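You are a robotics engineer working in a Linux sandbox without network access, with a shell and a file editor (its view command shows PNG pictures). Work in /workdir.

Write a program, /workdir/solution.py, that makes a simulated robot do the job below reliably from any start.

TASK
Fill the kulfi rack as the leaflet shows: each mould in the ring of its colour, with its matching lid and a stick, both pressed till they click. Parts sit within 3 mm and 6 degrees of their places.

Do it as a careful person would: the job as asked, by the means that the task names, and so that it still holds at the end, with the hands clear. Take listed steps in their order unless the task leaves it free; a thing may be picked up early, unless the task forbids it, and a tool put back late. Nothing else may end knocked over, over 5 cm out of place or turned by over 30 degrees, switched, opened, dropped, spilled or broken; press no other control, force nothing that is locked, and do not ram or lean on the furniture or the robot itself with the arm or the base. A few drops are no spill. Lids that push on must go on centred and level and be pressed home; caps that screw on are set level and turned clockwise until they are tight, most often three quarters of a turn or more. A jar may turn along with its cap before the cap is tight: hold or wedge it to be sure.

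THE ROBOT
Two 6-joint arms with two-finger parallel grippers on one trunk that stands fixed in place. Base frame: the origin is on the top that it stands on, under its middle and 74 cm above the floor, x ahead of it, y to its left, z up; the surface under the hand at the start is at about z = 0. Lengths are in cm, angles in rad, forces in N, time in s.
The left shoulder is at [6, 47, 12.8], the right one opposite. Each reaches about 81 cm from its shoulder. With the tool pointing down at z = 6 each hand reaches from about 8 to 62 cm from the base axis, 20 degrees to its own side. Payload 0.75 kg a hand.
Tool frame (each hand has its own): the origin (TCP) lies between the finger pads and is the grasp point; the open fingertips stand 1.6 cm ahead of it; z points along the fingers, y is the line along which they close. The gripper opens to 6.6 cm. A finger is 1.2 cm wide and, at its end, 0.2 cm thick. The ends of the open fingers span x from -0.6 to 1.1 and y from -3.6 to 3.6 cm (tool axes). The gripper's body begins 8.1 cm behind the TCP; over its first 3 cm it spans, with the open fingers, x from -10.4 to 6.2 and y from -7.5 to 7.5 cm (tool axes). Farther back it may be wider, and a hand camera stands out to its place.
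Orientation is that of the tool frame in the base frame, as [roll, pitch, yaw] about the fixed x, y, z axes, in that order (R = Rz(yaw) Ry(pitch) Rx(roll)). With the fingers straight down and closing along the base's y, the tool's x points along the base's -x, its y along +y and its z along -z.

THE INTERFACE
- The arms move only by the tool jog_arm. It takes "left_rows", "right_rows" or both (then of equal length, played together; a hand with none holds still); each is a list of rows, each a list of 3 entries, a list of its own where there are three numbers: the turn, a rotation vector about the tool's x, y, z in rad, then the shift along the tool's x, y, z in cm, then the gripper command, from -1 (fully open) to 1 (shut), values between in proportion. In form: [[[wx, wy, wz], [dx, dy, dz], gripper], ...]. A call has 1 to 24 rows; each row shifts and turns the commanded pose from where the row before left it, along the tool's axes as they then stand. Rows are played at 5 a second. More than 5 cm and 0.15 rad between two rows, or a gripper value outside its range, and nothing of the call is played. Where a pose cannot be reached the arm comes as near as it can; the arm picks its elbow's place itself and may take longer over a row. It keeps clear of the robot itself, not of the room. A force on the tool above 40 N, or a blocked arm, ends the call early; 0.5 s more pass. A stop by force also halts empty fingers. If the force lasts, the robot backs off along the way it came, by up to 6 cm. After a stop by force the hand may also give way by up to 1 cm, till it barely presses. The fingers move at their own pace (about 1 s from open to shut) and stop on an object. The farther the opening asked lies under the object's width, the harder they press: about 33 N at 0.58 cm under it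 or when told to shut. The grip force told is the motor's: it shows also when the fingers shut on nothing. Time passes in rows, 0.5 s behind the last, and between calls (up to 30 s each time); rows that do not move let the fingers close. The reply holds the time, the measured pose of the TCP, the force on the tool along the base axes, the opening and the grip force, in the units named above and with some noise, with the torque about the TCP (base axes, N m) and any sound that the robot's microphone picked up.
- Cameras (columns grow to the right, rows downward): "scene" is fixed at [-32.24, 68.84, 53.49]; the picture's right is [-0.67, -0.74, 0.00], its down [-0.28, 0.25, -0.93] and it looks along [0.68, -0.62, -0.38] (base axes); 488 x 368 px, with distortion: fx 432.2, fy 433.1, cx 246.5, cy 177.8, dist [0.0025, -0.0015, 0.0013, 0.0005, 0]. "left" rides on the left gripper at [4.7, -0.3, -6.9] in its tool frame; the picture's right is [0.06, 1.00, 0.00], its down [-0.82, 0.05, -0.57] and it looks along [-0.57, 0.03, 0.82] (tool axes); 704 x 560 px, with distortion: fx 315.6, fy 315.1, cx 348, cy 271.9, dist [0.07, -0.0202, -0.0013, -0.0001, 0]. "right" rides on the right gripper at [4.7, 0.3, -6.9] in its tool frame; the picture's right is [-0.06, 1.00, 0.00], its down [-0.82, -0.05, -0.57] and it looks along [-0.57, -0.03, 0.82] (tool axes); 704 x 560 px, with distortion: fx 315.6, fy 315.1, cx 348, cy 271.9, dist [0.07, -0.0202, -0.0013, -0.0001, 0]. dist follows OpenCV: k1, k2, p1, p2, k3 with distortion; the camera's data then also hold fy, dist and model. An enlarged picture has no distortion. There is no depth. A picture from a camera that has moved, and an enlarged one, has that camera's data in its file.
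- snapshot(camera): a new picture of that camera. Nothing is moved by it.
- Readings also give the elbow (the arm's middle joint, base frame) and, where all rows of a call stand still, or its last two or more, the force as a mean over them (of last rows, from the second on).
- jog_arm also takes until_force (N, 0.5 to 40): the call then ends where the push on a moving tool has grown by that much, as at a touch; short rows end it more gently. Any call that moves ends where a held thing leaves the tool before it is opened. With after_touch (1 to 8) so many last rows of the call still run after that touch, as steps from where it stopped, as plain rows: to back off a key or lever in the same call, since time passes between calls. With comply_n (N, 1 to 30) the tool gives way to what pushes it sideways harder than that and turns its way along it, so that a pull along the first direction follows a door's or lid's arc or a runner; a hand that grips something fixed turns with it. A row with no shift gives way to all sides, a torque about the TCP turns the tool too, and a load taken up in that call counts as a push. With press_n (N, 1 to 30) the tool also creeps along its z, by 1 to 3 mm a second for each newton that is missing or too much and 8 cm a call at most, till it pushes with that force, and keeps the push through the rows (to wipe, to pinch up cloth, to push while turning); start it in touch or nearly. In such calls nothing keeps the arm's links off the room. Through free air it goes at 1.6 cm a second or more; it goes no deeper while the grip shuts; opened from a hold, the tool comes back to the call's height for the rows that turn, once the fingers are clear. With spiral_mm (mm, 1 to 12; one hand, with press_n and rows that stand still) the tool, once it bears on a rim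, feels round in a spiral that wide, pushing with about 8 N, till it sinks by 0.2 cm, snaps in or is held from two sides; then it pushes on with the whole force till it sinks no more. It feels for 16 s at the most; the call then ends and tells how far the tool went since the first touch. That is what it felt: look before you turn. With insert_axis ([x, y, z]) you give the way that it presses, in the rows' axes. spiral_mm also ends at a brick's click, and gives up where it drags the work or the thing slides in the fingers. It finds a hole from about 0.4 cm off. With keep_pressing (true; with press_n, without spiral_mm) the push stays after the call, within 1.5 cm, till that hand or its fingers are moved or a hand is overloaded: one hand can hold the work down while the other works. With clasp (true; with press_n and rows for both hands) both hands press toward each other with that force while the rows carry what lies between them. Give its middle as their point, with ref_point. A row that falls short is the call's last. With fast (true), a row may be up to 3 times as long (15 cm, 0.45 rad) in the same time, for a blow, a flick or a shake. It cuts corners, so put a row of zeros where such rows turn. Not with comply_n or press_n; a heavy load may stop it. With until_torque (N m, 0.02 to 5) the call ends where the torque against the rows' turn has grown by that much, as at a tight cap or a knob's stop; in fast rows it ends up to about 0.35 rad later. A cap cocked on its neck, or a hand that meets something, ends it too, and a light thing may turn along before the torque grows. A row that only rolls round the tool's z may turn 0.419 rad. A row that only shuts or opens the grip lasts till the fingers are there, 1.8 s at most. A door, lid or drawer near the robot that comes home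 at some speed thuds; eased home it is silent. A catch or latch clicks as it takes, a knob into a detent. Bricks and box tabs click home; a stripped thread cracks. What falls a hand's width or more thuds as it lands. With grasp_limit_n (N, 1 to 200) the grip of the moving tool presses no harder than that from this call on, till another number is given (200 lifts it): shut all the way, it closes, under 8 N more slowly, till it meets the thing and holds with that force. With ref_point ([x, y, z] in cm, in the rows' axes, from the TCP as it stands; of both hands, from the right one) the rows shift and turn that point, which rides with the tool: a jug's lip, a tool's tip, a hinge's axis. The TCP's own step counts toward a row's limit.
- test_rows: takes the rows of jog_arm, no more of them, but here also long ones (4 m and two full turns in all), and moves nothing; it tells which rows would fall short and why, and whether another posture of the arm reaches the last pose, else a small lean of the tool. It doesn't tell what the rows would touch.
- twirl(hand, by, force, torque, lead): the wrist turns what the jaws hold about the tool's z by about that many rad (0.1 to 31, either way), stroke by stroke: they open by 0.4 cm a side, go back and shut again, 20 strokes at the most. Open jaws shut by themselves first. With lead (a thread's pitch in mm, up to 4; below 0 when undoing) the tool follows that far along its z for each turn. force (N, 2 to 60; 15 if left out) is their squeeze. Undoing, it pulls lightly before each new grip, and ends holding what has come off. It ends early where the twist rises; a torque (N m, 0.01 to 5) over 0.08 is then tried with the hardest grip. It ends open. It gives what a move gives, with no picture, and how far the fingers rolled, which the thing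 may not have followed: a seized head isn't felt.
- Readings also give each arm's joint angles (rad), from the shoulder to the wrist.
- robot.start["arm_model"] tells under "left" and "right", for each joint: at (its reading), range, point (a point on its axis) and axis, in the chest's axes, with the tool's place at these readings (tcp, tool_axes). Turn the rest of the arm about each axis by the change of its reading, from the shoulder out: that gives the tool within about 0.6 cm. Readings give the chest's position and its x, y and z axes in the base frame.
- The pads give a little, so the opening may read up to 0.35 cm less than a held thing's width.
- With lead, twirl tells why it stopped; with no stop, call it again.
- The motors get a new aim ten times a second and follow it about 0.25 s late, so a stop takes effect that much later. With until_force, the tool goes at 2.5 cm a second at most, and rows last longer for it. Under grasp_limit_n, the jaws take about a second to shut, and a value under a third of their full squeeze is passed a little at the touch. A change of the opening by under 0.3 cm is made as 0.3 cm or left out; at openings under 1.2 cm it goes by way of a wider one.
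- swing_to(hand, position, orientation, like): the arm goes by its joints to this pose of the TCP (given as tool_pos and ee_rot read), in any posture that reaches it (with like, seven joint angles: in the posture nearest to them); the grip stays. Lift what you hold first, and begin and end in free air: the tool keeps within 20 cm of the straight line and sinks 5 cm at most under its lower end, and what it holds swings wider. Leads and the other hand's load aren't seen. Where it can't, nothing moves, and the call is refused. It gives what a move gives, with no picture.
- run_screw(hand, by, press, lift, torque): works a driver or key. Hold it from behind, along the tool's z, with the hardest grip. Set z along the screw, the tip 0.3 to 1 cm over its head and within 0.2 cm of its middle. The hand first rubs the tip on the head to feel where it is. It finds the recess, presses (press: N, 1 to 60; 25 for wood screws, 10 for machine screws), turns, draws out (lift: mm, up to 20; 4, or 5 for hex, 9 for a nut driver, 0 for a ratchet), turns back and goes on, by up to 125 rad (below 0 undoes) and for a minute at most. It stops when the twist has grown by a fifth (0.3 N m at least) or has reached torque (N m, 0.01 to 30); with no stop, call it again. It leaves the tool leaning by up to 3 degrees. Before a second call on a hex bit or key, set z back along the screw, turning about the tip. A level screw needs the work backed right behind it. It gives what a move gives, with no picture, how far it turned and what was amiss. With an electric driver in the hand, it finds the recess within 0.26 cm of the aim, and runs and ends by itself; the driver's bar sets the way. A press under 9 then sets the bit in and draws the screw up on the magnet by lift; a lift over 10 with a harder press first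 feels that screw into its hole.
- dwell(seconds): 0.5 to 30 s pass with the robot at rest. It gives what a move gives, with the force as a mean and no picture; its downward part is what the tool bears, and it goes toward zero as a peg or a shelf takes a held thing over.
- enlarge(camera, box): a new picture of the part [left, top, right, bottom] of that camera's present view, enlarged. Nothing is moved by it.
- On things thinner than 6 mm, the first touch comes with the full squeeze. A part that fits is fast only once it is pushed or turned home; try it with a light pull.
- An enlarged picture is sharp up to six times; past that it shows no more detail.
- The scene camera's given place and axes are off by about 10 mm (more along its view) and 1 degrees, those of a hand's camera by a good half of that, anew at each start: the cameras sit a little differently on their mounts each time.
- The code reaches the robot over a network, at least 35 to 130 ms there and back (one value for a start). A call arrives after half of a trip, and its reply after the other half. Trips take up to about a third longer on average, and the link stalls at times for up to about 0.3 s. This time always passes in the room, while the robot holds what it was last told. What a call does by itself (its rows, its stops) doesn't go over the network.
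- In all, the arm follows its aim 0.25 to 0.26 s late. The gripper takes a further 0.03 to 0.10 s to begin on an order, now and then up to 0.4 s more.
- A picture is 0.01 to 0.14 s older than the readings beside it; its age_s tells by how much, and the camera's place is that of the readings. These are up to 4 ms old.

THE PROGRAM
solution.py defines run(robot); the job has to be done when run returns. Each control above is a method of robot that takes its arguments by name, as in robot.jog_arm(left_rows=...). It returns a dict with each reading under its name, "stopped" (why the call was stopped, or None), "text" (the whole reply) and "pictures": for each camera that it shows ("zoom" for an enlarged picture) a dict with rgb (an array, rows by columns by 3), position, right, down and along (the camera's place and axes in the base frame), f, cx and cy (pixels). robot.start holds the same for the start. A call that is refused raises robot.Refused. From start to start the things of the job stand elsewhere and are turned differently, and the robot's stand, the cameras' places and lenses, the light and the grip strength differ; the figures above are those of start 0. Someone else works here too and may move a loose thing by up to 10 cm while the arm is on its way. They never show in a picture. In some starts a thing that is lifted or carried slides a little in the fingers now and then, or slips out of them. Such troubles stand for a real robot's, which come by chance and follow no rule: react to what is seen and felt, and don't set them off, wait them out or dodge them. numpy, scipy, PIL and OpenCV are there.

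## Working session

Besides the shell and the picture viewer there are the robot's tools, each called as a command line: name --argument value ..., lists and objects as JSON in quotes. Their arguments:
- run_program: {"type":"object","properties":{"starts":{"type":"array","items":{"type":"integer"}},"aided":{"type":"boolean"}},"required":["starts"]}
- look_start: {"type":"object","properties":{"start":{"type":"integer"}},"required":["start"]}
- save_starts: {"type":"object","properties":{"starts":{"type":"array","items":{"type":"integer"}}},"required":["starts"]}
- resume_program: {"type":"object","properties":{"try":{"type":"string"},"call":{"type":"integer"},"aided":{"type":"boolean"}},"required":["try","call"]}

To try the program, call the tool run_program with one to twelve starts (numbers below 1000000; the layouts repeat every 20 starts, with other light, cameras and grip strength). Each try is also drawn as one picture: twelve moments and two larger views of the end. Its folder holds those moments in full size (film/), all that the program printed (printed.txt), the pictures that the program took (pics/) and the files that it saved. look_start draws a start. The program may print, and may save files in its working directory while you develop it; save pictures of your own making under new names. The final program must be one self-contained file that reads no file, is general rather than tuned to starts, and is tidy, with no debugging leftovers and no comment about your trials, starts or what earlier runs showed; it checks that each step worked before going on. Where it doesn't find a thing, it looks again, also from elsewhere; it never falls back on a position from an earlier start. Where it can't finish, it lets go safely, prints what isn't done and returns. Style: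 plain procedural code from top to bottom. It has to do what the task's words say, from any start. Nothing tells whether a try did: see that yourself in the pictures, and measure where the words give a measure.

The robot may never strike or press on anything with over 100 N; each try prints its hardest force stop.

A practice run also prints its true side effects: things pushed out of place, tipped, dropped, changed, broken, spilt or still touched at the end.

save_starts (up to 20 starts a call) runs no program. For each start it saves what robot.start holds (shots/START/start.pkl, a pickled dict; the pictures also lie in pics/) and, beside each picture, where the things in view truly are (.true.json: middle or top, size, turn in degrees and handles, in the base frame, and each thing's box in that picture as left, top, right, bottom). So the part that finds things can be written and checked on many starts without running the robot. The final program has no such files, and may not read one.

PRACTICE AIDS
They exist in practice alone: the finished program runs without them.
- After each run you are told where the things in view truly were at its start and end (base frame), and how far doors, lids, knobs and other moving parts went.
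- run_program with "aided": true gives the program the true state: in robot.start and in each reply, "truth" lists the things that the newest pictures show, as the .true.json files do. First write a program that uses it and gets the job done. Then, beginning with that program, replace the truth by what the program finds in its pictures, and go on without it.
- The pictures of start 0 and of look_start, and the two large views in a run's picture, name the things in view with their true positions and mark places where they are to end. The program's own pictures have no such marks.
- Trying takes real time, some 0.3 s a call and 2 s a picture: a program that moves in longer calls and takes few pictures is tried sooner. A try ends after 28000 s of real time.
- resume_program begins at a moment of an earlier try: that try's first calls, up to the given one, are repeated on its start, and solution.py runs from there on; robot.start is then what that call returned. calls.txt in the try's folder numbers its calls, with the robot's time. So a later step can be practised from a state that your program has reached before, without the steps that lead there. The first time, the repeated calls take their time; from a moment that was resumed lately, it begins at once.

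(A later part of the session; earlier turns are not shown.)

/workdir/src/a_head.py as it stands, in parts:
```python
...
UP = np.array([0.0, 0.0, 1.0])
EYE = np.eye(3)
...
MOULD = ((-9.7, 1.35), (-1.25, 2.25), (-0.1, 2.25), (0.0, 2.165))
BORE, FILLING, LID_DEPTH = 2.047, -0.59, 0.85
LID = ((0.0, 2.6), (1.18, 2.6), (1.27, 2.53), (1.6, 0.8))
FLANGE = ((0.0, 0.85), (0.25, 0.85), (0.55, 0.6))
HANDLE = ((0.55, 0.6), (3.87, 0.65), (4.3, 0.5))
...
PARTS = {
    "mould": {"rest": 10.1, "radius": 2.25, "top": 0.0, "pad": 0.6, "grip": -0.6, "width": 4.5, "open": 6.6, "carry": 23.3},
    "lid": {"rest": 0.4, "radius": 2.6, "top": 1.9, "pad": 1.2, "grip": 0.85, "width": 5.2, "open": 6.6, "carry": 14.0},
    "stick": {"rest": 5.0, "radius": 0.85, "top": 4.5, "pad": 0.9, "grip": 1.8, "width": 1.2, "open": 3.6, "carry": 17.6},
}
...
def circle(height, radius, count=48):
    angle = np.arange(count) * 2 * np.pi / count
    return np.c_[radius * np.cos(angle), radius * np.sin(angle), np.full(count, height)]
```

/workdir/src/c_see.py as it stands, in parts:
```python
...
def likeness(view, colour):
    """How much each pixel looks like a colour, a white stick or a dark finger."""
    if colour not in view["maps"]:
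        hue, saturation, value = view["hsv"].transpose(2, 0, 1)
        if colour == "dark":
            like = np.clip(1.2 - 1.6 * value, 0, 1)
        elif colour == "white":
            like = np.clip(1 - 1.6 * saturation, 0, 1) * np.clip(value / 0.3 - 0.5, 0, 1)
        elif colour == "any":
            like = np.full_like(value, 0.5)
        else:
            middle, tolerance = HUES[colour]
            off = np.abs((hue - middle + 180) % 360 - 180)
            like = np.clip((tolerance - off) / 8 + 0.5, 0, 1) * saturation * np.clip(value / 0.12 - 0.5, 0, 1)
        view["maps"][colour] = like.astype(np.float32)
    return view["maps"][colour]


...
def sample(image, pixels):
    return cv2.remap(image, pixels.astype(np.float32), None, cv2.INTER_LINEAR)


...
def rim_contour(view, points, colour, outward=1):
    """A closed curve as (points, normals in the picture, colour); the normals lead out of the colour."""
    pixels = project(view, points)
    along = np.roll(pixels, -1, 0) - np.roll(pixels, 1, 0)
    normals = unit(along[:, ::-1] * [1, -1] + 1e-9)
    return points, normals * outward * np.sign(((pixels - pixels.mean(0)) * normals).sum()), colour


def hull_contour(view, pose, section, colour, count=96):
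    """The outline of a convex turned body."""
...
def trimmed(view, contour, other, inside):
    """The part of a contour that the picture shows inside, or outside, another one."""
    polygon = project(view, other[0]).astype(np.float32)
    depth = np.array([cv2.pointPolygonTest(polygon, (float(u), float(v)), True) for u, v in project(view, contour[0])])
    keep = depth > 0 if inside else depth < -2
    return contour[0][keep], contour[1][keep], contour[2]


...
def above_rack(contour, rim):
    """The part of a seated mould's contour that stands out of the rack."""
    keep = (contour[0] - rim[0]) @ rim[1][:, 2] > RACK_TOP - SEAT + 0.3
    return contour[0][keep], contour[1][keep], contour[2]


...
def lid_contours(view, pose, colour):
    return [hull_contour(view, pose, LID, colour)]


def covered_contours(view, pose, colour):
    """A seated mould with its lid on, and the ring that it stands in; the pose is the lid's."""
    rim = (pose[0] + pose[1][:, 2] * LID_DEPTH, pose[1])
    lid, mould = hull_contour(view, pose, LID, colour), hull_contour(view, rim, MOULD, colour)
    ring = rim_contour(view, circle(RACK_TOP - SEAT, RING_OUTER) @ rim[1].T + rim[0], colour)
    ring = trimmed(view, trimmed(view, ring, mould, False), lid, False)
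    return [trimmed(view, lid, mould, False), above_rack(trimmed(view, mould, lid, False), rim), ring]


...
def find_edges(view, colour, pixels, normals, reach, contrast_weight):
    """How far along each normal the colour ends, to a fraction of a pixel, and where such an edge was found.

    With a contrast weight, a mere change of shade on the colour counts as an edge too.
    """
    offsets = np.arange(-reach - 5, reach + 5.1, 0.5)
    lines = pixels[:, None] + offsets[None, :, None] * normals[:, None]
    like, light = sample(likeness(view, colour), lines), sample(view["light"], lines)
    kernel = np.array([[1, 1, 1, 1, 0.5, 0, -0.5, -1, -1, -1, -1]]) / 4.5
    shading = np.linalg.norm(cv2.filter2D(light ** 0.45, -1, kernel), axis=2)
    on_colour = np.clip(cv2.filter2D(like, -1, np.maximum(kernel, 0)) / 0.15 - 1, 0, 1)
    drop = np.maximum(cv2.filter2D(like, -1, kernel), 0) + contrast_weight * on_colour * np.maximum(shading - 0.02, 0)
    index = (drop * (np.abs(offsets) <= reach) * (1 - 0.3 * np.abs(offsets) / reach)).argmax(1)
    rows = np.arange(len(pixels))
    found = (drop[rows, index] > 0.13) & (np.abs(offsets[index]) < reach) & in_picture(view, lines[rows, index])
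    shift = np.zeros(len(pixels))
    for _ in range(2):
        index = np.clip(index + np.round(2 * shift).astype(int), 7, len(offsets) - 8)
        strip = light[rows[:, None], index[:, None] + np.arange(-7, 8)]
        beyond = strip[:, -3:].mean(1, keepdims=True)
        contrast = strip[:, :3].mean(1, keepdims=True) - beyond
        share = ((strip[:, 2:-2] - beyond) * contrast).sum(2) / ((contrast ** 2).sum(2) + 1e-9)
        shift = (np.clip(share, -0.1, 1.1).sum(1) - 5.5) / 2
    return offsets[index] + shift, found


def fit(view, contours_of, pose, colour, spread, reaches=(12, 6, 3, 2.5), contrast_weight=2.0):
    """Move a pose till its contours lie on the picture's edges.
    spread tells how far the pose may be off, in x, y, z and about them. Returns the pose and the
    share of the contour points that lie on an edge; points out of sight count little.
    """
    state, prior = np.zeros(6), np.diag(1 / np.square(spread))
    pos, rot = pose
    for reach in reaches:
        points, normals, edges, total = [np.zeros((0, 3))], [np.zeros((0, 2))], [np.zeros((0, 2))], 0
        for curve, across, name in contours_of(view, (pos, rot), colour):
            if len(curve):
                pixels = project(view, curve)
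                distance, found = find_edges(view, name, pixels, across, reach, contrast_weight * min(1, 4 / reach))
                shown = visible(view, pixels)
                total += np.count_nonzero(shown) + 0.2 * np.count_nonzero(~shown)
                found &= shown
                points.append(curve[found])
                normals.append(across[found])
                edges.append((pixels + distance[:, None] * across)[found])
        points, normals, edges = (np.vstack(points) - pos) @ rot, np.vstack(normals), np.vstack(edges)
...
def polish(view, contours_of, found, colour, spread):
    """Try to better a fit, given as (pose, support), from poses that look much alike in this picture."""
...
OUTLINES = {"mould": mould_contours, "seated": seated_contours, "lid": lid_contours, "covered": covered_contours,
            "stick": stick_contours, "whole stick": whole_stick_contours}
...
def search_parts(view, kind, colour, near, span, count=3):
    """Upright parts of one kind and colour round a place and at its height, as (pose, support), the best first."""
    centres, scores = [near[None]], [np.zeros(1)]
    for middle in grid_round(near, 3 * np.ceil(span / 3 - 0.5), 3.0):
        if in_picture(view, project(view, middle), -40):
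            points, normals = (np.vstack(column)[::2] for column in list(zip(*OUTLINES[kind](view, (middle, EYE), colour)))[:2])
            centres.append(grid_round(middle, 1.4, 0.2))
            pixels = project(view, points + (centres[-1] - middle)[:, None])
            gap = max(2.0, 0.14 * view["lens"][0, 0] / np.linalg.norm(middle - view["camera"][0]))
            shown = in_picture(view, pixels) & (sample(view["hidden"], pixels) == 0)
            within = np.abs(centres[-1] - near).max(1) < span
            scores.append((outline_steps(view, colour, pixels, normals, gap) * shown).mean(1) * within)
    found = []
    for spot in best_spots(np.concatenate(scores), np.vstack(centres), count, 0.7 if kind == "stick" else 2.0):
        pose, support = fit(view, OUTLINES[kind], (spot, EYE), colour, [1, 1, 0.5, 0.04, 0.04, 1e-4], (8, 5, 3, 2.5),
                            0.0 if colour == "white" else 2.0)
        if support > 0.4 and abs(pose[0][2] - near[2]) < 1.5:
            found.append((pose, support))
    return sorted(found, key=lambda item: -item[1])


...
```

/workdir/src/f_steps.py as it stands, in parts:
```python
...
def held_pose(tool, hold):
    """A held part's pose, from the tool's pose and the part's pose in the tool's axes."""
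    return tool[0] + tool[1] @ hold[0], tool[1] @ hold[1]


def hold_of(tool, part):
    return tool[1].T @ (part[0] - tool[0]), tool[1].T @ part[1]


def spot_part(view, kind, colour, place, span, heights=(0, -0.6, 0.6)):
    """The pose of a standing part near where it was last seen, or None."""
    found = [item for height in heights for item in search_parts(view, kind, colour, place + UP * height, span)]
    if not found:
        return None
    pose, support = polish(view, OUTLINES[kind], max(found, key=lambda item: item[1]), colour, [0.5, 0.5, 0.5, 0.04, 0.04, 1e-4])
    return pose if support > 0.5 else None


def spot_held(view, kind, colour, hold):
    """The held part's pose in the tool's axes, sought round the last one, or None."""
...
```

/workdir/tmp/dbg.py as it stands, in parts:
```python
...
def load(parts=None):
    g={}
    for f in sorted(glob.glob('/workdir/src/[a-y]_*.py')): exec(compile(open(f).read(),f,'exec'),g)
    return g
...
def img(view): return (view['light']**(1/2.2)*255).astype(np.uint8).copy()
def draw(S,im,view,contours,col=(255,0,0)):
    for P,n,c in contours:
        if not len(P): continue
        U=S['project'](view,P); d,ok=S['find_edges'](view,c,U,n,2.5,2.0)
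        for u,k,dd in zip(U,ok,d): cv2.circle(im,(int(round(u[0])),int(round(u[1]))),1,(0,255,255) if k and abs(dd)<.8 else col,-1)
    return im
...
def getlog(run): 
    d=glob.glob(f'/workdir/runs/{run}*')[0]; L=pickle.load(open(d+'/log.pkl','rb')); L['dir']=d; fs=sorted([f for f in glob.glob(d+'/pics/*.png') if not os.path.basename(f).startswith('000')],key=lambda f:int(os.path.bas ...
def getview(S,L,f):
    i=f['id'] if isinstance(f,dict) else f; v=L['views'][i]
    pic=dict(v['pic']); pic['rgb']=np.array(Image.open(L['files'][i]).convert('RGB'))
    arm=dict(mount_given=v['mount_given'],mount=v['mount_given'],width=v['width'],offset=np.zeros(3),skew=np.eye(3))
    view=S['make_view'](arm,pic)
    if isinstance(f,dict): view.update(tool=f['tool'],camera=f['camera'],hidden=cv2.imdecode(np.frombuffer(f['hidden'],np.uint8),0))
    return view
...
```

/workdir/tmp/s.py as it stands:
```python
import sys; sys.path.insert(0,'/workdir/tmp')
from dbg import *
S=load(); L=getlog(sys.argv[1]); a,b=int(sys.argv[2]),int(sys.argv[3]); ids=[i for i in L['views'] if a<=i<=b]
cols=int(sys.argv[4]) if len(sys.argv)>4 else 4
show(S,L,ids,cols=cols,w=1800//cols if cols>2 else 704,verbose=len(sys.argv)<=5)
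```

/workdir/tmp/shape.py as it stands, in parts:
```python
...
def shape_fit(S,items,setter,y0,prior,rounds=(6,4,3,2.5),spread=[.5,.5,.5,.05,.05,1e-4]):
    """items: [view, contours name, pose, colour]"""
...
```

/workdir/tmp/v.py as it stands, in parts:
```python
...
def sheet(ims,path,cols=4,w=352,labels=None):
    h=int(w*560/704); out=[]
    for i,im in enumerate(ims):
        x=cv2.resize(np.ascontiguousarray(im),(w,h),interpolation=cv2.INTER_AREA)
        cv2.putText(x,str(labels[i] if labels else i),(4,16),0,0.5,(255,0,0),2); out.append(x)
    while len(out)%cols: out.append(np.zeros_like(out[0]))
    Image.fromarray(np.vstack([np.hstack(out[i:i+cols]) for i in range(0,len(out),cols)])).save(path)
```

View /workdir/tmp/a.png

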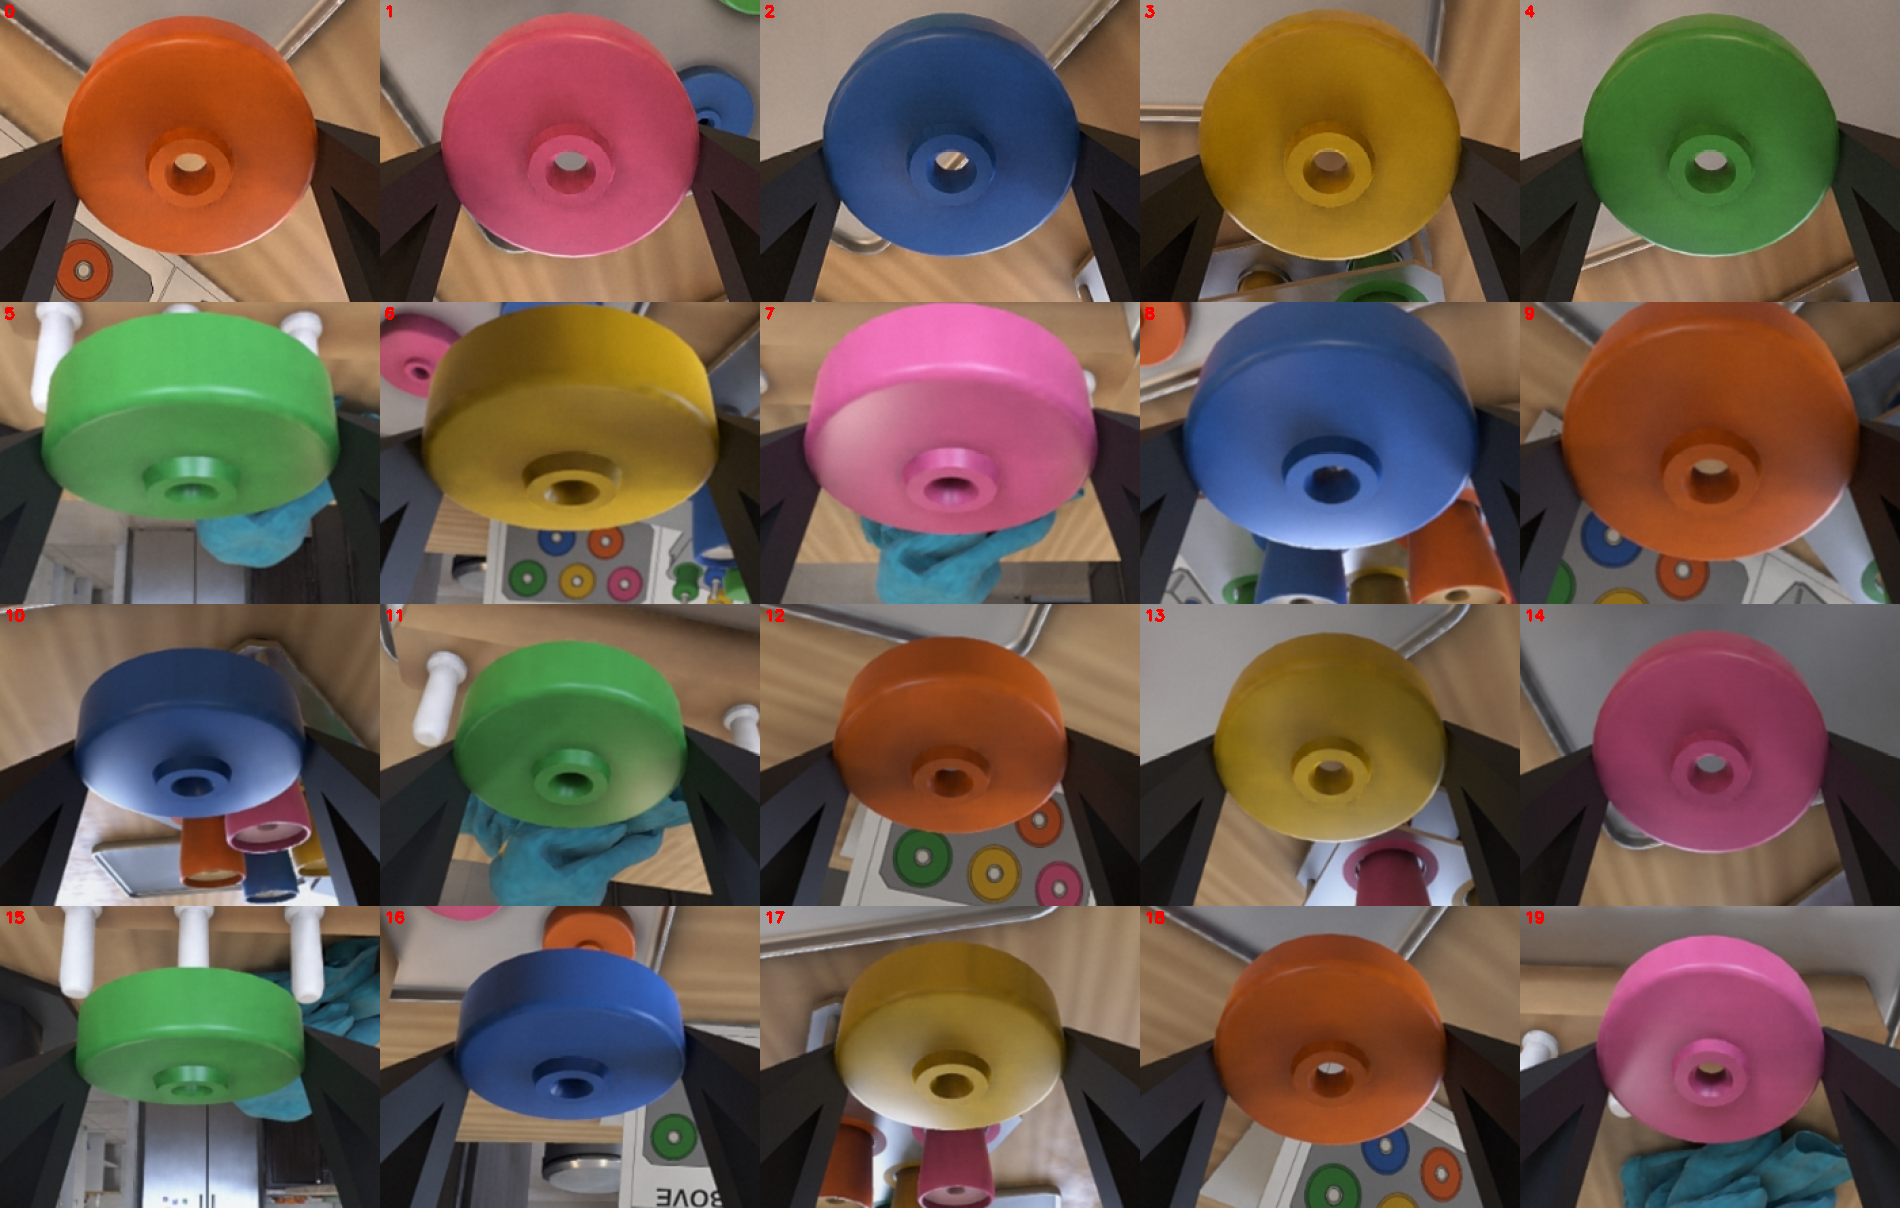

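```bash
cd /workdir && python3 - <<'E'
def sub(path,a,b,cnt=1):
    s=open(path).read(); assert s.count(a)>=1,(path,a); open(path,'w').write(s.replace(a,b,cnt))
sub('src/c_see.py','''        elif colour == "any":
            like''','''        elif colour in ("any", "shade"):
            like''')
sub('src/c_see.py','''    drop = np.maximum(cv2.filter2D(like, -1, kernel), 0) + contrast_weight * on_colour * np.maximum(shading - 0.02, 0)
''','''    contrast_weight = 8.0 if colour == "shade" else contrast_weight
    drop = np.maximum(cv2.filter2D(like, -1, kernel), 0) + contrast_weight * on_colour * np.maximum(shading - 0.02, 0)
''')
sub('src/c_see.py','''    return [hull_contour(view, pose, LID, colour)]
''','''    return [hull_contour(view, pose, LID, colour)] + [
        rim_contour(view, circle(LID[-1][0], radius, 24) @ pose[1].T + pose[0], "shade") for radius in COLLAR]
''')
sub('src/a_head.py','''FLANGE = ''','''COLLAR = (0.5, 0.87)
FLANGE = ''')
E
cat > tmp/t20.py <<'E'
import sys; sys.path.insert(0,'/workdir/tmp')
from shape import *
S=load(); items=[]
for run in ('018_start0','018_start1','018_start9','018_start14'):
    L=getlog(run); seen=set()
    for f in L['fits']:
        if f['what']=='lid_contours' and f['by']=='spot_held' and f['colour'] not in seen and f['support']>.65:
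            seen.add(f['colour']); items.append([getview(S,L,f),'lid_contours',f['pose'],f['colour']])
def setter(y): S['COLLAR']=(y[0],y[1]); S['LID']=((0.0, 2.6), (y[3], 2.6), (y[4], 2.53), (y[2], 0.8))
shape_fit(S,items,setter,[.5,.85,1.6,1.18,1.27],[.1]*5,rounds=(4,3,2.5,2.5),spread=[.3,.3,.3,.05,.05,1e-4])
ims=[]
for v,fn,pose,c in items:
    im=img(v)
    for P,n,cc in S[fn](v,pose,c):
        k=S['visible'](v,S['project'](v,P)); draw(S,im,v,[(P[k],n[k],cc)])
    u=S['project'](v,pose[0]+pose[1][:,2]*.8).astype(int); ims.append(im[max(u[1]-112,0):u[1]+112,u[0]-140:u[0]+140])
sheet(ims,'/workdir/tmp/a.png',cols=5,w=380)
E
python3 tmp/t20.py
```

```text
0.7 0.68 0.65 0.66 0.42 0.74 0.76 0.79 0.65 0.66 0.72 0.77 0.72 0.68 0.73 0.71 0.76 0.67 0.72 0.76 
 [0.491, 0.812, 1.624, 1.163, 1.279] med 0.205
0.84 0.77 0.71 0.81 0.47 0.84 0.88 0.94 0.79 0.75 0.75 0.89 0.82 0.79 0.83 0.76 0.81 0.77 0.82 0.92 
 [0.491, 0.806, 1.623, 1.134, 1.275] med 0.172
0.81 0.72 0.72 0.79 0.46 0.84 0.87 0.96 0.77 0.75 0.74 0.88 0.83 0.79 0.83 0.76 0.82 0.77 0.81 0.93 
 [0.492, 0.804, 1.621, 1.123, 1.271] med 0.161
0.82 0.73 0.72 0.79 0.48 0.85 0.88 0.96 0.77 0.74 0.75 0.88 0.83 0.79 0.83 0.76 0.83 0.78 0.81 0.93 
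 [0.493, 0.803, 1.62, 1.121, 1.269] med 0.16
```

View /workdir/tmp/a.png

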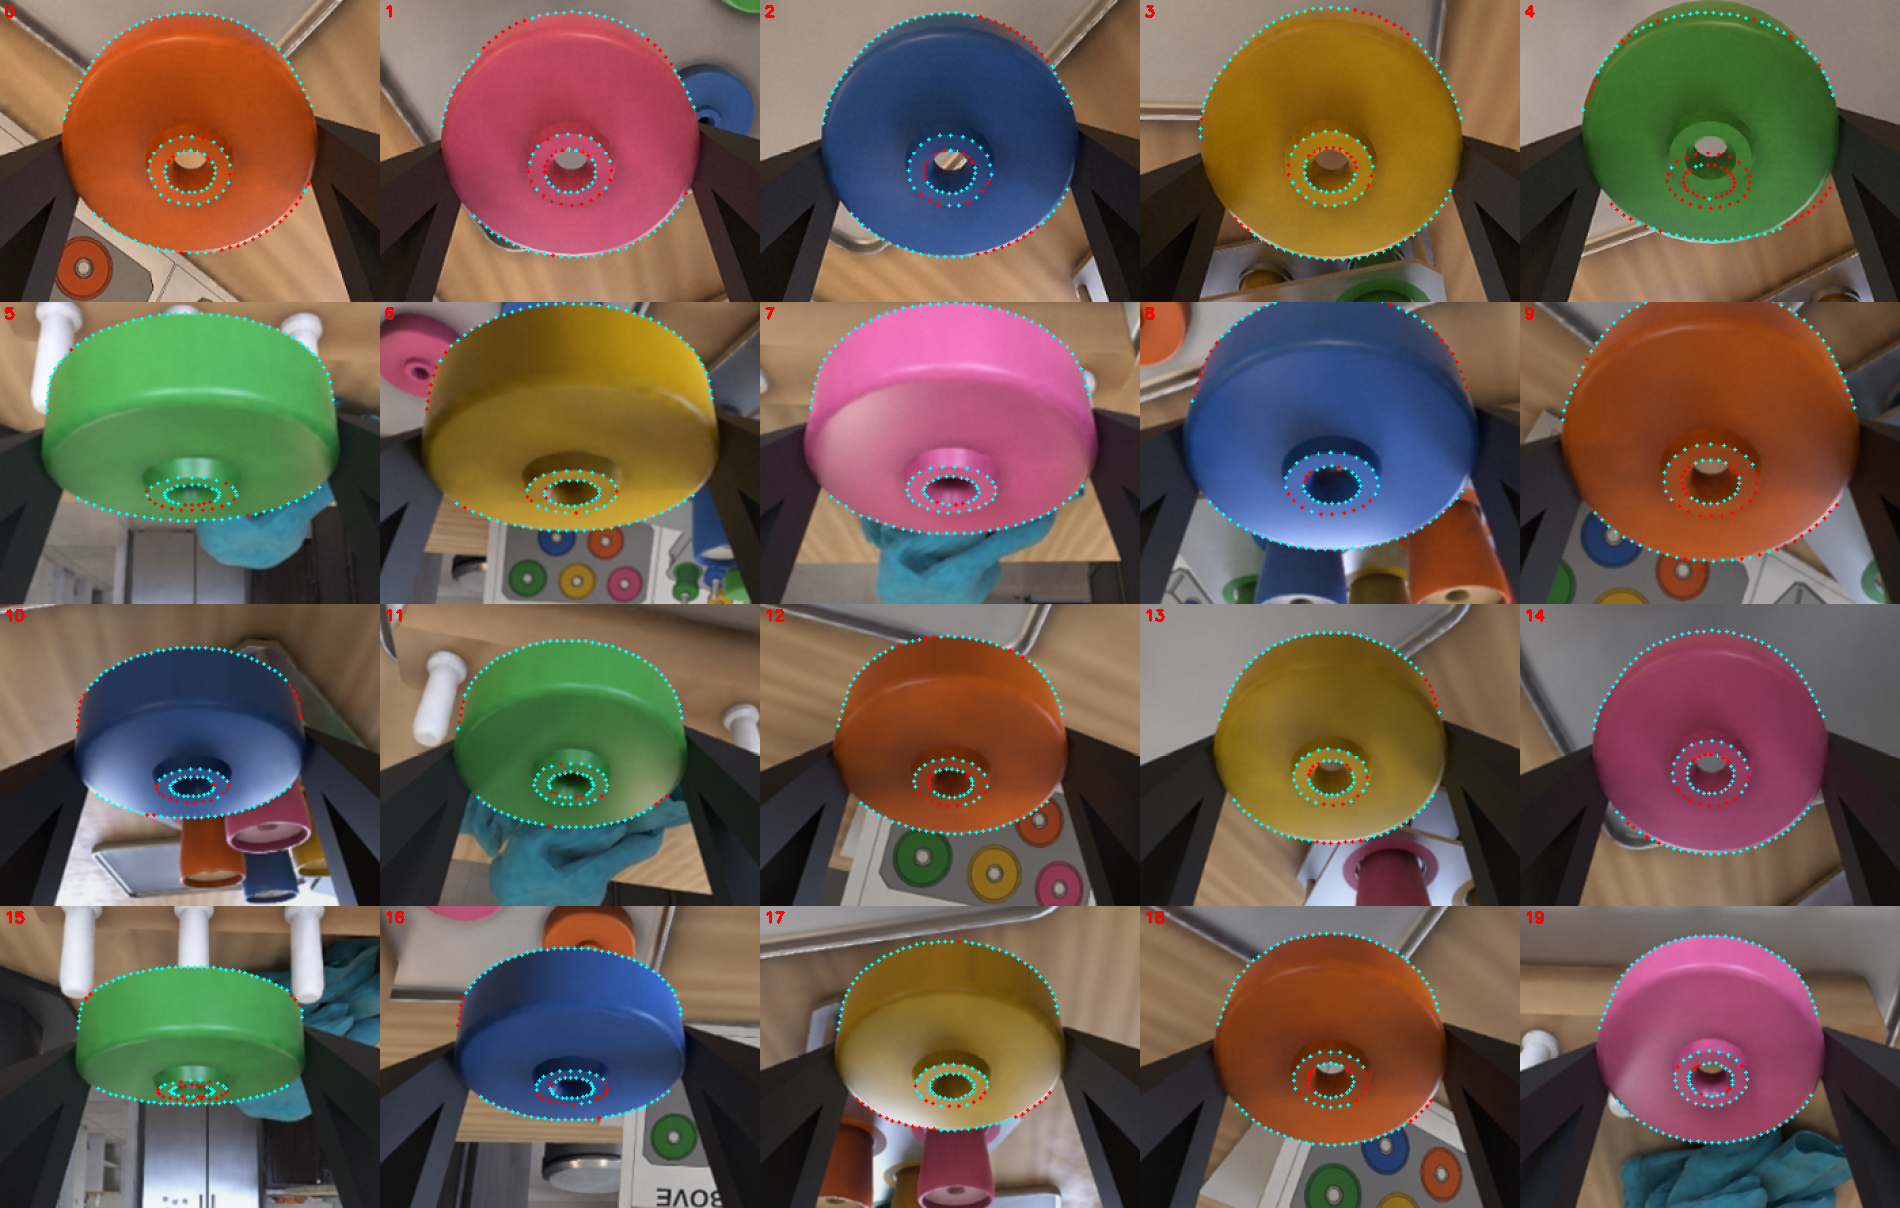

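```bash
cd /workdir && python3 - <<'E'
def sub(path,a,b,cnt=1):
    s=open(path).read(); assert s.count(a)>=1,(path,a); open(path,'w').write(s.replace(a,b,cnt))
sub('src/a_head.py','COLLAR = (0.5, 0.87)','COLLAR = (0.49, 0.8)')
sub('src/a_head.py','LID = ((0.0, 2.6), (1.18, 2.6), (1.27, 2.53), (1.6, 0.8))','LID = ((0.0, 2.6), (1.13, 2.6), (1.27, 2.53), (1.62, 0.8))')
sub('src/c_see.py','''    return [hull_contour(view, pose, LID, colour)] + [
        rim_contour(view, circle(LID[-1][0], radius, 24) @ pose[1].T + pose[0], "shade") for radius in COLLAR]
''','''    collar = [rim_contour(view, circle(LID[-1][0], radius, 24) @ pose[1].T + pose[0], "shade") for radius in COLLAR]
    return [hull_contour(view, pose, LID, colour), *collar]
''')
sub('src/c_see.py','''    lid, mould = hull_contour(view, pose, LID, colour), hull_contour(view, rim, MOULD, colour)
''','''    (lid, *collar), mould = lid_contours(view, pose, colour), hull_contour(view, rim, MOULD, colour)
''')
sub('src/c_see.py','''above_rack(trimmed(view, mould, lid, False), rim), ring]''','''above_rack(trimmed(view, mould, lid, False), rim), ring, *collar]''')
sub('src/c_see.py','''            if len(curve):
''','''            if len(curve) and (name != "shade" or reach < 5):
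''')
sub('src/c_see.py','''            points, normals = (np.vstack(column)[::2] for column in list(zip(*OUTLINES[kind](view, (middle, EYE), colour)))[:2])
''','''            contours = [contour for contour in OUTLINES[kind](view, (middle, EYE), colour) if contour[2] != "shade"]
            points, normals = (np.vstack([contour[part] for contour in contours])[::2] for part in (0, 1))
''')
E
cat > tmp/t21.py <<'E'
import sys; sys.path.insert(0,'/workdir/tmp')
from shape import *
S=load(); globals().update(S)
f2=lambda a:' '.join(f'{x:5.2f}' for x in a)
what,kind,col=sys.argv[1:4]
for run in sys.argv[4:]:
    L=getlog(run); W={n:[x.split(':')[0] for x in w] for n,_,_,_,w in L['calls']}; first={}
    for f in L['fits']:
        if f['by']=='spot_held' and f['what']==what: first.setdefault(f['id'],f)
    for i,f in first.items():
        v=getview(S,L,f)
        if 'take' in W[i]: hold=hold_of(v['tool'],f['start']); print('\n',run[4:],f['colour'][:2],i,'|',f2(hold[0]),np.degrees(hold[1][:2,2]).round(0),end='')
        old=max([g for g in L['fits'] if g['id']==i and g['by']=='spot_held'],key=lambda g:g['support'])
        h=spot_held(v,kind,f['colour'],hold)
        if h is None: print(' | NONE',end=''); continue
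        hold=h; s=fit(v,OUTLINES[kind],held_pose(v['tool'],h),f['colour'],[.01]*6,(2.5,))[1]
        print(' |',f2(hold[0]),np.degrees(hold[1][:2,2]).round(0),f'{s:.2f}',end='')
E
python3 tmp/t21.py lid_contours lid x 018_start0 018_start1 018_start9 018_start14
cat > tmp/t22.py <<'E'
import sys; sys.path.insert(0,'/workdir/tmp')
from shape import *
S=load(); globals().update(S)
f2=lambda a:' '.join(f'{x:5.2f}' for x in a)
what,kind=sys.argv[1:3]
for run in sys.argv[3:]:
    L=getlog(run); W={n:[x.split(':')[0] for x in w] for n,_,_,_,w in L['calls']}; first={}; prev=None
    for f in L['fits']:
        if f['what']==what and f['by']=='search_parts' and 'take' in W[f['id']]: first.setdefault(f['id'],f)
    for i,f in first.items():
        v=getview(S,L,f)
        if prev is None or np.linalg.norm(f['start'][0][:2]-place[:2])>2.5: place=np.r_[f['start'][0][:2],PARTS[kind]['rest']]; print('\n',run[4:],f['colour'][:2],i,end='')
        prev=1; p=spot_part(v,kind,f['colour'],place,1.5)
        if p is None: print(' | NONE',end=''); continue
        place=p[0]; s=fit(v,OUTLINES[kind],p,f['colour'],[.01]*6,(2.5,))[1]
        print(' |',f2(p[0]),np.degrees(p[1][:2,2]).round(0),f'{s:.2f}',end='')
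E
python3 tmp/t22.py lid_contours lid 018_start0 018_start1 018_start9 018_start14
```

```text
 start0 or 219 |  0.39 -0.02  2.06 [-1. -0.] |  0.37 -0.14  1.96 [-2. -0.] 0.82 |  0.38 -0.14  1.99 [-4. -0.] 0.74 |  0.36 -0.14  2.00 [-2. -0.] 0.75 |  0.36 -0.14  2.00 [-3. -0.] 0.72
 start0 pi 250 |  0.40 -0.05  1.98 [-0. -1.] |  0.47 -0.14  1.93 [ 0. -0.] 0.73 |  0.47 -0.14  1.95 [-0. -0.] 0.61 |  0.48 -0.15  1.97 [-1.  0.] 0.61 |  0.49 -0.15  1.96 [-1.  0.] 0.61
 start0 bl 280 |  0.37 -0.01  2.01 [ 1. -0.] |  0.44 -0.13  1.96 [ 0. -0.] 0.72 |  0.43 -0.13  1.96 [ 1. -0.] 0.49 |  0.45 -0.13  1.98 [-1. -0.] 0.66 |  0.43 -0.13  1.96 [ 1. -0.] 0.63
 start0 ye 316 |  0.39  0.10  2.29 [-1.  0.] |  0.75 -0.15  1.96 [ 0. -1.] 0.76 |  0.88 -0.15  1.95 [ 0. -1.] 0.62 |  0.89 -0.15  1.94 [ 0. -1.] 0.59 |  0.88 -0.15  1.95 [ 0. -1.] 0.62
 start0 gr 346 |  0.39 -0.02  2.00 [-2.  0.] |  0.43 -0.13  1.97 [-1. -1.] 0.59 |  0.44 -0.15  1.96 [-2. -0.] 0.48 |  0.44 -0.15  1.97 [-2. -0.] 0.52 |  0.43 -0.14  1.99 [-1. -0.] 0.55
 start1 gr 243 |  0.90 -0.01  1.76 [-34.  -1.] |  0.83 -0.00  1.80 [-35.  -1.] 0.84 |  0.84 -0.01  1.80 [-35.  -1.] 0.66 |  0.83 -0.00  1.82 [-35.  -1.] 0.67 |  0.84 -0.01  1.80 [-35.  -1.] 0.72
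 start1 ye 275 |  0.77 -0.03  1.81 [-29.   0.] |  0.74 -0.01  1.83 [-29.  -0.] 0.88 |  0.74 -0.01  1.82 [-29.  -0.] 0.69 |  0.75 -0.02  1.82 [-30.   0.] 0.74 |  0.75 -0.02  1.82 [-29.  -0.] 0.61
 start1 pi 316 |  0.68 -0.03  1.90 [-27.  -1.] |  0.61 -0.01  1.93 [-27.  -1.] 0.96 |  0.61 -0.02  1.92 [-27.  -1.] 0.69 |  0.61 -0.02  1.92 [-26.  -0.] 0.62 |  0.61 -0.03  1.92 [-26.  -0.] 0.63
 start1 bl 355 |  0.69 -0.02  2.00 [-17.  -0.] |  0.44 -0.01  1.85 [-16.  -0.] 0.75 |  0.44 -0.01  1.85 [-16.  -0.] 0.66 |  0.44 -0.01  1.86 [-16.  -0.] 0.68 |  0.44 -0.01  1.85 [-16.  -0.] 0.77
 start1 or 390 |  0.59  0.04  1.93 [-11.  -0.] |  0.61 -0.00  1.96 [-11.  -1.] 0.76 |  0.60 -0.02  1.96 [-11.  -0.] 0.78 |  0.60 -0.01  1.96 [-11.  -0.] 0.77 |  0.60 -0.01  1.97 [-11.  -0.] 0.69
 start9 bl 222 |  0.89 -0.03  1.91 [-27.   1.] |  0.81  0.02  1.97 [-27.   1.] 0.74 |  0.81  0.00  1.97 [-26.   2.] 0.67 |  0.81  0.02  1.97 [-26.   1.] 0.58 |  0.81  0.02  1.98 [-27.   1.] 0.65
 start9 gr 253 |  0.56 -0.02  1.98 [-20.  -1.] |  0.70  0.04  1.96 [-20.  -1.] 0.88 |  0.70  0.02  1.94 [-20.  -0.] 0.64 |  0.71  0.01  1.94 [-20.   0.] 0.61 |  0.70  0.02  1.95 [-20.   0.] 0.71
 start9 or 287 |  0.69 -0.04  1.93 [-16.  -1.] |  0.70  0.06  1.95 [-16.  -1.] 0.82 |  0.70  0.05  1.94 [-16.  -1.] 0.70 |  0.70  0.06  1.94 [-16.  -1.] 0.69 |  0.69  0.06  1.94 [-15.  -1.] 0.63
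 start9 ye 316 |  0.48 -0.08  1.95 [-7.  0.] |  0.46  0.03  1.94 [-6.  0.] 0.80 |  0.47  0.03  1.92 [-6.  0.] 0.82 |  0.47  0.03  1.92 [-6.  0.] 0.64 |  0.47  0.03  1.92 [-6.  0.] 0.63
 start9 pi 357 |  0.41 -0.09  2.01 [ 1. -1.] |  0.56  0.04  1.91 [2. 0.] 0.84 |  0.56 -0.01  2.00 [-0.  2.] 0.73 |  0.56  0.04  1.93 [2. 0.] 0.66 |  0.57  0.05  1.92 [ 2. -0.] 0.68
 start14 gr 239 |  0.92 -0.09  1.81 [-38.  -1.] |  0.91  0.02  1.82 [-38.  -1.] 0.76 |  0.92  0.01  1.81 [-38.  -1.] 0.52 |  0.91  0.01  1.82 [-38.  -1.] 0.61 |  0.91  0.01  1.82 [-38.  -1.] 0.59
 start14 bl 271 |  0.74 -0.05  1.84 [-28.  -0.] |  0.82  0.01  1.83 [-28.  -1.] 0.82 |  0.83  0.02  1.82 [-28.  -1.] 0.73 |  0.84  0.03  1.80 [-28.  -1.] 0.65 |  0.83  0.01  1.82 [-28.  -1.] 0.76
 start14 ye 312 |  0.71  0.02  1.90 [-21.  -0.] |  0.73 -0.01  1.91 [-21.   0.] 0.76 |  0.74 -0.00  1.90 [-22.  -0.] 0.67 |  0.74 -0.02  1.91 [-22.   0.] 0.69 |  0.73 -0.01  1.93 [-22.   0.] 0.59
 start14 or 346 |  0.39 -0.00  1.84 [-8. -0.] |  0.53  0.01  1.81 [-9. -1.] 0.81 |  0.52  0.02  1.81 [-8. -1.] 0.77 |  0.53  0.01  1.81 [-8. -1.] 0.58 |  0.53  0.02  1.81 [-8. -1.] 0.64
 start14 pi 384 |  0.51 -0.06  2.12 [-8. -1.] |  0.53  0.01  2.06 [-9. -1.] 0.93 |  0.52  0.01  2.03 [-8. -1.] 0.71 |  0.53  0.02  2.02 [-9. -1.] 0.71 |  0.52  0.01  2.02 [-9. -1.] 0.76
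 start0 or 208 | 37.75 -17.91  0.29 [-0. -1.] 0.88 | 37.73 -17.97  0.38 [-0. -1.] 0.90 | 37.72 -17.98  0.38 [ 0. -0.] 0.90
 start0 pi 241 | 34.25 -24.73  0.30 [-0. -2.] 0.77 | 34.26 -24.76  0.35 [-0. -1.] 0.76 | 34.26 -24.77  0.37 [-0. -1.] 0.64
 start0 bl 271 | 28.99 -19.04  0.34 [-0. -1.] 0.77 | 28.96 -19.02  0.36 [-0. -1.] 0.72 | 28.96 -19.02  0.36 [ 0. -0.] 0.69
 start0 ye 303 | 20.00 -19.92  0.30 [ 0. -1.] 0.74 | 20.00 -19.90  0.29 [ 1. -2.] 0.69 | 20.03 -19.91  0.32 [ 1. -1.] 0.64
 start0 gr 337 | 25.52 -25.70  0.35 [0. 2.] 0.70 | 25.52 -25.72  0.38 [0. 1.] 0.65 | 25.52 -25.69  0.38 [1. 2.] 0.66
 start1 gr 232 | 29.63 -16.03  0.18 [-1.  1.] 0.96 | 29.60 -15.97  0.12 [-1.  1.] 0.87 | 29.55 -15.94  0.18 [-1.  1.] 0.89
 start1 ye 266 | 26.15 -9.71 -0.03 [-1. -0.] 0.88 | NONE | NONE
 start1 pi 303 | 38.67 -16.14  0.08 [-1.  0.] 0.93 | 38.60 -16.11  0.11 [-1.  0.] 0.85 | 38.55 -16.10  0.13 [-1.  0.] 0.92
 start1 bl 344 | 34.84 -9.36  0.24 [ 0. -1.] 0.93 | 34.85 -9.39  0.24 [ 0. -0.] 0.85 | 34.85 -9.41  0.24 [ 0. -1.] 0.74
 start1 or 379 | 43.53 -9.97  0.11 [-1. -1.] 0.94 | 43.48 -10.06  0.19 [-0. -0.] 0.85 | 43.46 -10.07  0.17 [-0. -0.] 0.87
 start9 bl 209 | 34.39 -11.92  0.86 [-1. -2.] 0.90 | 34.30 -12.06  0.75 [-1. -2.] 0.85 | 34.34 -12.13  0.79 [-1. -2.] 0.83
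 start9 gr 244 | 29.68 -19.93  0.24 [-1. -0.] 0.94 | 29.71 -19.96  0.29 [-1. -0.] 0.97 | 29.70 -20.00  0.31 [-1. -0.] 0.88
 start9 or 276 | 42.62 -11.89  0.16 [-1. -1.] 0.92 | 42.61 -11.96  0.21 [-1. -1.] 0.89 | 42.62 -12.03  0.22 [-1. -1.] 0.85
 start9 ye 307 | 24.90 -13.69  0.28 [-0. -1.] 0.84 | 24.97 -13.81  0.36 [-0. -0.] 0.85 | 24.96 -13.81  0.36 [-0. -1.] 0.81
 start9 pi 344 | 38.60 -18.18  0.25 [-1. -4.] 0.81 | 38.61 -18.41  0.36 [-0. -3.] 0.74 | 38.60 -18.43  0.37 [-0. -2.] 0.62
 start14 gr 224 | 27.99 -19.19  0.17 [-1.  1.] 0.94 | 27.92 -19.15  0.15 [-1.  1.] 0.90 | 27.89 -19.17  0.18 [-2.  1.] 0.88
 start14 bl 262 | 33.00 -13.18 -0.10 [-0. -0.] 0.92 | 33.02 -13.13  0.02 [-0. -0.] 0.89 | 33.07 -13.17  0.07 [-1. -0.] 0.84
 start14 ye 299 | 24.34 -12.25  0.49 [ 0. -1.] 0.90 | 24.39 -12.29  0.50 [ 0. -0.] 0.79 | 24.46 -12.30  0.51 [ 0. -0.] 0.73
 start14 or 336 | 41.82 -12.80  0.30 [-1. -1.] 0.86 | 41.78 -12.86  0.35 [-0. -0.] 0.82 | 41.77 -12.89  0.36 [-1. -0.] 0.76
 start14 pi 368 | 37.05 -19.07  0.19 [-0. -1.] 0.94 | 37.05 -19.11  0.24 [-1. -1.] 0.92 | 37.02 -19.14  0.26 [-1. -1.] 0.83
```

```bash
cd /workdir && python3 tmp/n.py 018_start1 263 276 | cut -c1-200; python3 tmp/s.py 018_start1 266 272 3 q
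```

```text
263 r 2 [44.79  4.34 20.75] [ -9. -10.  -4.] 6.56   ['travel', 'rise']
264 r 7 [25.15 -9.28 20.91] [2. 7. 1.] 6.56   ['travel', 'go_to']
265 r 7 [23.44 -9.89  6.86] [-0.  0.  3.] 6.56   ['step_to', 'take']
266 snap ['take', 'put_in'] lid_co[26.15 -9.71 -0.03][-1. -0.]:0.97
267 r 5 [25.73 -9.72  3.56] [-0.  1.  3.] 6.56   ['step_to', 'settle']
268 snap ['take', 'put_in'] lid_co[26.21 -9.64  0.03][-1.  0.]:0.84
269 r 2 [25.88 -9.67  2.28] [-1.  1.  8.] 6.58   ['step_to', 'settle']
270 snap ['take', 'put_in'] lid_co[26.22 -9.64  0.06][-1.  0.]:0.85
271 r 1 [25.91 -9.67  2.27] [ 0. -4.  3.] 6.56   ['step_to', 'settle']
272 r 2 [26.1  -9.75  2.3 ] [-0. -1.  2.] 4.98   ['set_fingers', 'take']
273 r 5 [26.01 -9.89  7.39] [ 2.  1. -4.] 4.98   ['step_to', 'take']
274 r 3 [ 25.78 -10.11  15.56] [ 0.  0. -5.] 4.98   ['travel', 'take']
275 snap ['take', 'put_in'] lid_co[ 26.05 -10.15  13.38][-1.  2.]:0.88
276 r 7 [35.17  2.04 16.65] [-5. -8. -2.] 4.98   ['travel', 'put_in']
```

View /workdir/tmp/a.png

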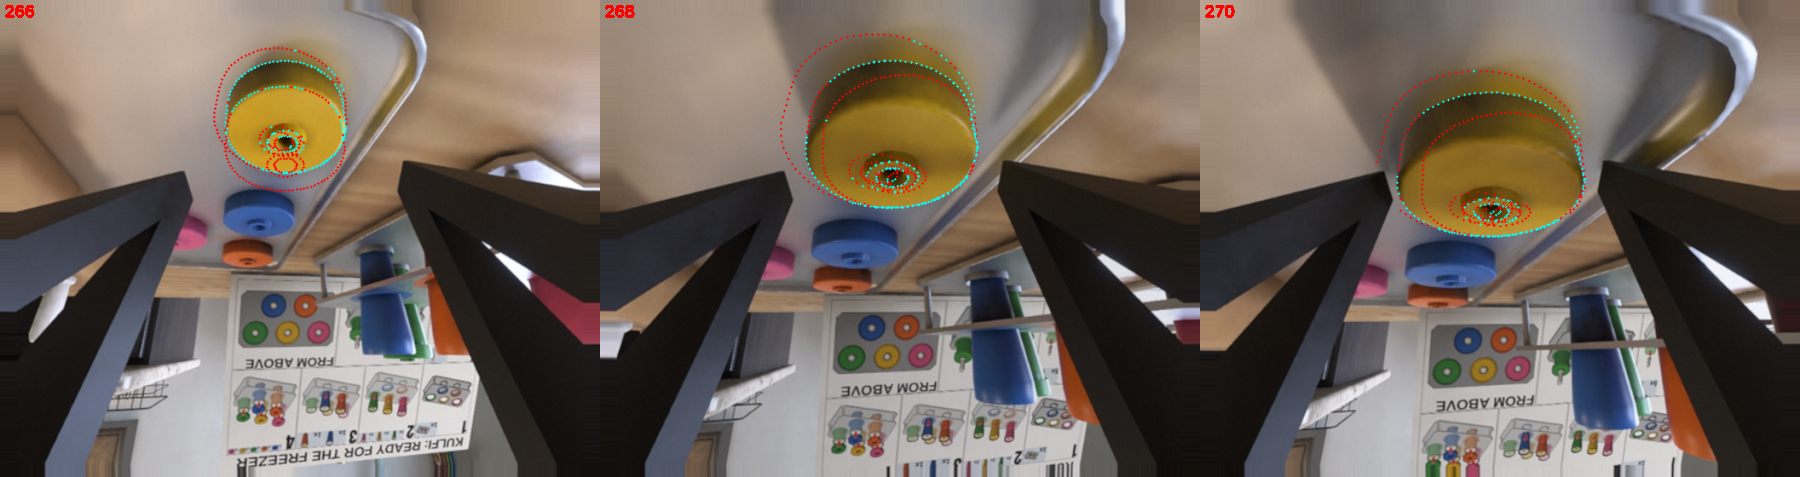

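```bash
cd /workdir && cat > tmp/t23.py <<'E'
import sys; sys.path.insert(0,'/workdir/tmp')
from shape import *
S=load(); globals().update(S)
rng=np.random.default_rng(0)
for what,kind in (('lid_contours','lid'),('mould_contours','mould'),('stick_contours','stick')):
  bad=[]; n=0; t0=time.time(); sups=[]
  for run in sys.argv[1:]:
    L=getlog(run); W={n:[x.split(':')[0] for x in w] for n,_,_,_,w in L['calls']}; best={}
    for f in L['fits']:
        if f['what']==what and f['by'] in('search_parts','polish','spot_part') and ('take' in W[f['id']] or 'press_stick' in W[f['id']]):
            if f['id'] not in best or f['support']>best[f['id']]['support']: best[f['id']]=f
    for i,f in best.items():
        v=getview(S,L,f); ref=polish(v,OUTLINES[kind],fit(v,OUTLINES[kind],f['pose'],f['colour'],[.3,.3,.3,.04,.04,1e-4],(4,3,2.5)),f['colour'],[.5,.5,.5,.04,.04,1e-4]); sups.append(ref[1])
        p=spot_part(v,kind,f['colour'],ref[0][0]+rng.uniform(-.7,.7,3),1.5); n+=1
        if p is None or np.linalg.norm(p[0]-ref[0][0])>.15: bad.append((run[9:],i,f['colour'][:2],round(ref[1],2),None if p is None else (p[0]-ref[0][0]).round(2)))
  print(kind,n,round((time.time()-t0)/n,2),np.percentile(sups,[0,5,50]),bad)
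E
python3 tmp/t23.py 018_start0 018_start1 018_start9 018_start14
python3 - <<'E'
def sub(path,a,b,cnt=1):
    s=open(path).read(); assert s.count(a)>=1,(path,a); open(path,'w').write(s.replace(a,b,cnt))
sub('src/c_see.py','''    if colour == "any":
        return np.minimum(np.linalg.norm(sample(view["rgb"], inside) - sample(view["rgb"], outside), axis=-1), 0.15) * 3
    return sample(likeness(view, colour), inside) - sample(likeness(view, colour), outside)
''','''    like = sample(likeness(view, colour), inside)
    contrast = np.minimum(np.linalg.norm(sample(view["rgb"], inside) - sample(view["rgb"], outside), axis=-1) / 0.15, 1)
    return like - sample(likeness(view, colour), outside) + (colour != "white") * np.minimum(like, 0.45) * contrast
''')
sub('src/f_steps.py','''    found = [item for height in heights for item in search_parts(view, kind, colour, place + UP * height, span)]
    if not found:
        return None
    pose, support = polish(view, OUTLINES[kind], max(found, key=lambda item: item[1]), colour, [0.5, 0.5, 0.5, 0.04, 0.04, 1e-4])
''','''    spread = [0.5, 0.5, 0.5, 0.04, 0.04, 1e-4]
    found = [fit(view, OUTLINES[kind], (place, EYE), colour, spread, (8, 5, 3, 2.5))]
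    found += [item for height in heights for item in search_parts(view, kind, colour, place + UP * height, span)]
    pose, support = polish(view, OUTLINES[kind], max(found, key=lambda item: item[1]), colour, spread)
''')
sub('src/c_see.py','if support > 0.4 and abs(pose[0][2] - near[2]) < 1.5:','if support > 0.25 and abs(pose[0][2] - near[2]) < 1.5:')
E
python3 tmp/t23.py 018_start0 018_start1 018_start9 018_start14
```

```text
lid 60 0.1 [0.46 0.64 0.86] [('0', 303, 'ye', np.float64(0.74), array([-0.02,  0.14, -0.17])), ('0', 307, 'ye', np.float64(0.46), array([ 0.  , -0.16,  0.03]))]
mould 60 0.11 [0.66 0.71 0.86] []
stick 100 0.12 [0.31 0.73 0.89] [('1', 721, 'an', np.float64(0.43), None), ('1', 724, 'an', np.float64(0.31), None), ('9', 569, 'an', np.float64(0.97), array([ 0.06,  0.04, -0.2 ])), ('14', 501, 'an', np.float64(0.72), array([0.21, 0.18, 0.2 ])), ('14', 539, 'an', np.float64(0.74), array([0.27, 0.12, 0.05])), ('14', 574, 'an', np.float64(0.79), array([ 0.37,  0.32, -0.73])), ('14', 711, 'an', np.float64(0.9), array([ 0.07, -0.05, -0.37])), ('14', 770, 'an', np.float64(0.86), array([ 0.04, -0.02, -0.19]))]
lid 60 0.14 [0.46 0.64 0.86] [('0', 303, 'ye', np.float64(0.74), array([-0.02,  0.14, -0.17])), ('0', 307, 'ye', np.float64(0.46), None)]
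mould 60 0.15 [0.66 0.71 0.86] [('14', 113, 'gr', np.float64(0.67), array([ 0.11, -0.1 , -0.26]))]
stick 100 0.13 [0.31 0.73 0.89] [('1', 721, 'an', np.float64(0.43), None), ('1', 724, 'an', np.float64(0.31), None), ('9', 569, 'an', np.float64(0.97), array([ 0.06,  0.04, -0.2 ])), ('14', 501, 'an', np.float64(0.72), array([0.21, 0.18, 0.2 ])), ('14', 539, 'an', np.float64(0.74), array([0.27, 0.12, 0.05])), ('14', 574, 'an', np.float64(0.79), array([ 0.37,  0.32, -0.73])), ('14', 711, 'an', np.float64(0.9), array([ 0.07, -0.05, -0.37])), ('14', 770, 'an', np.float64(0.86), array([ 0.04, -0.02, -0.19]))]
```

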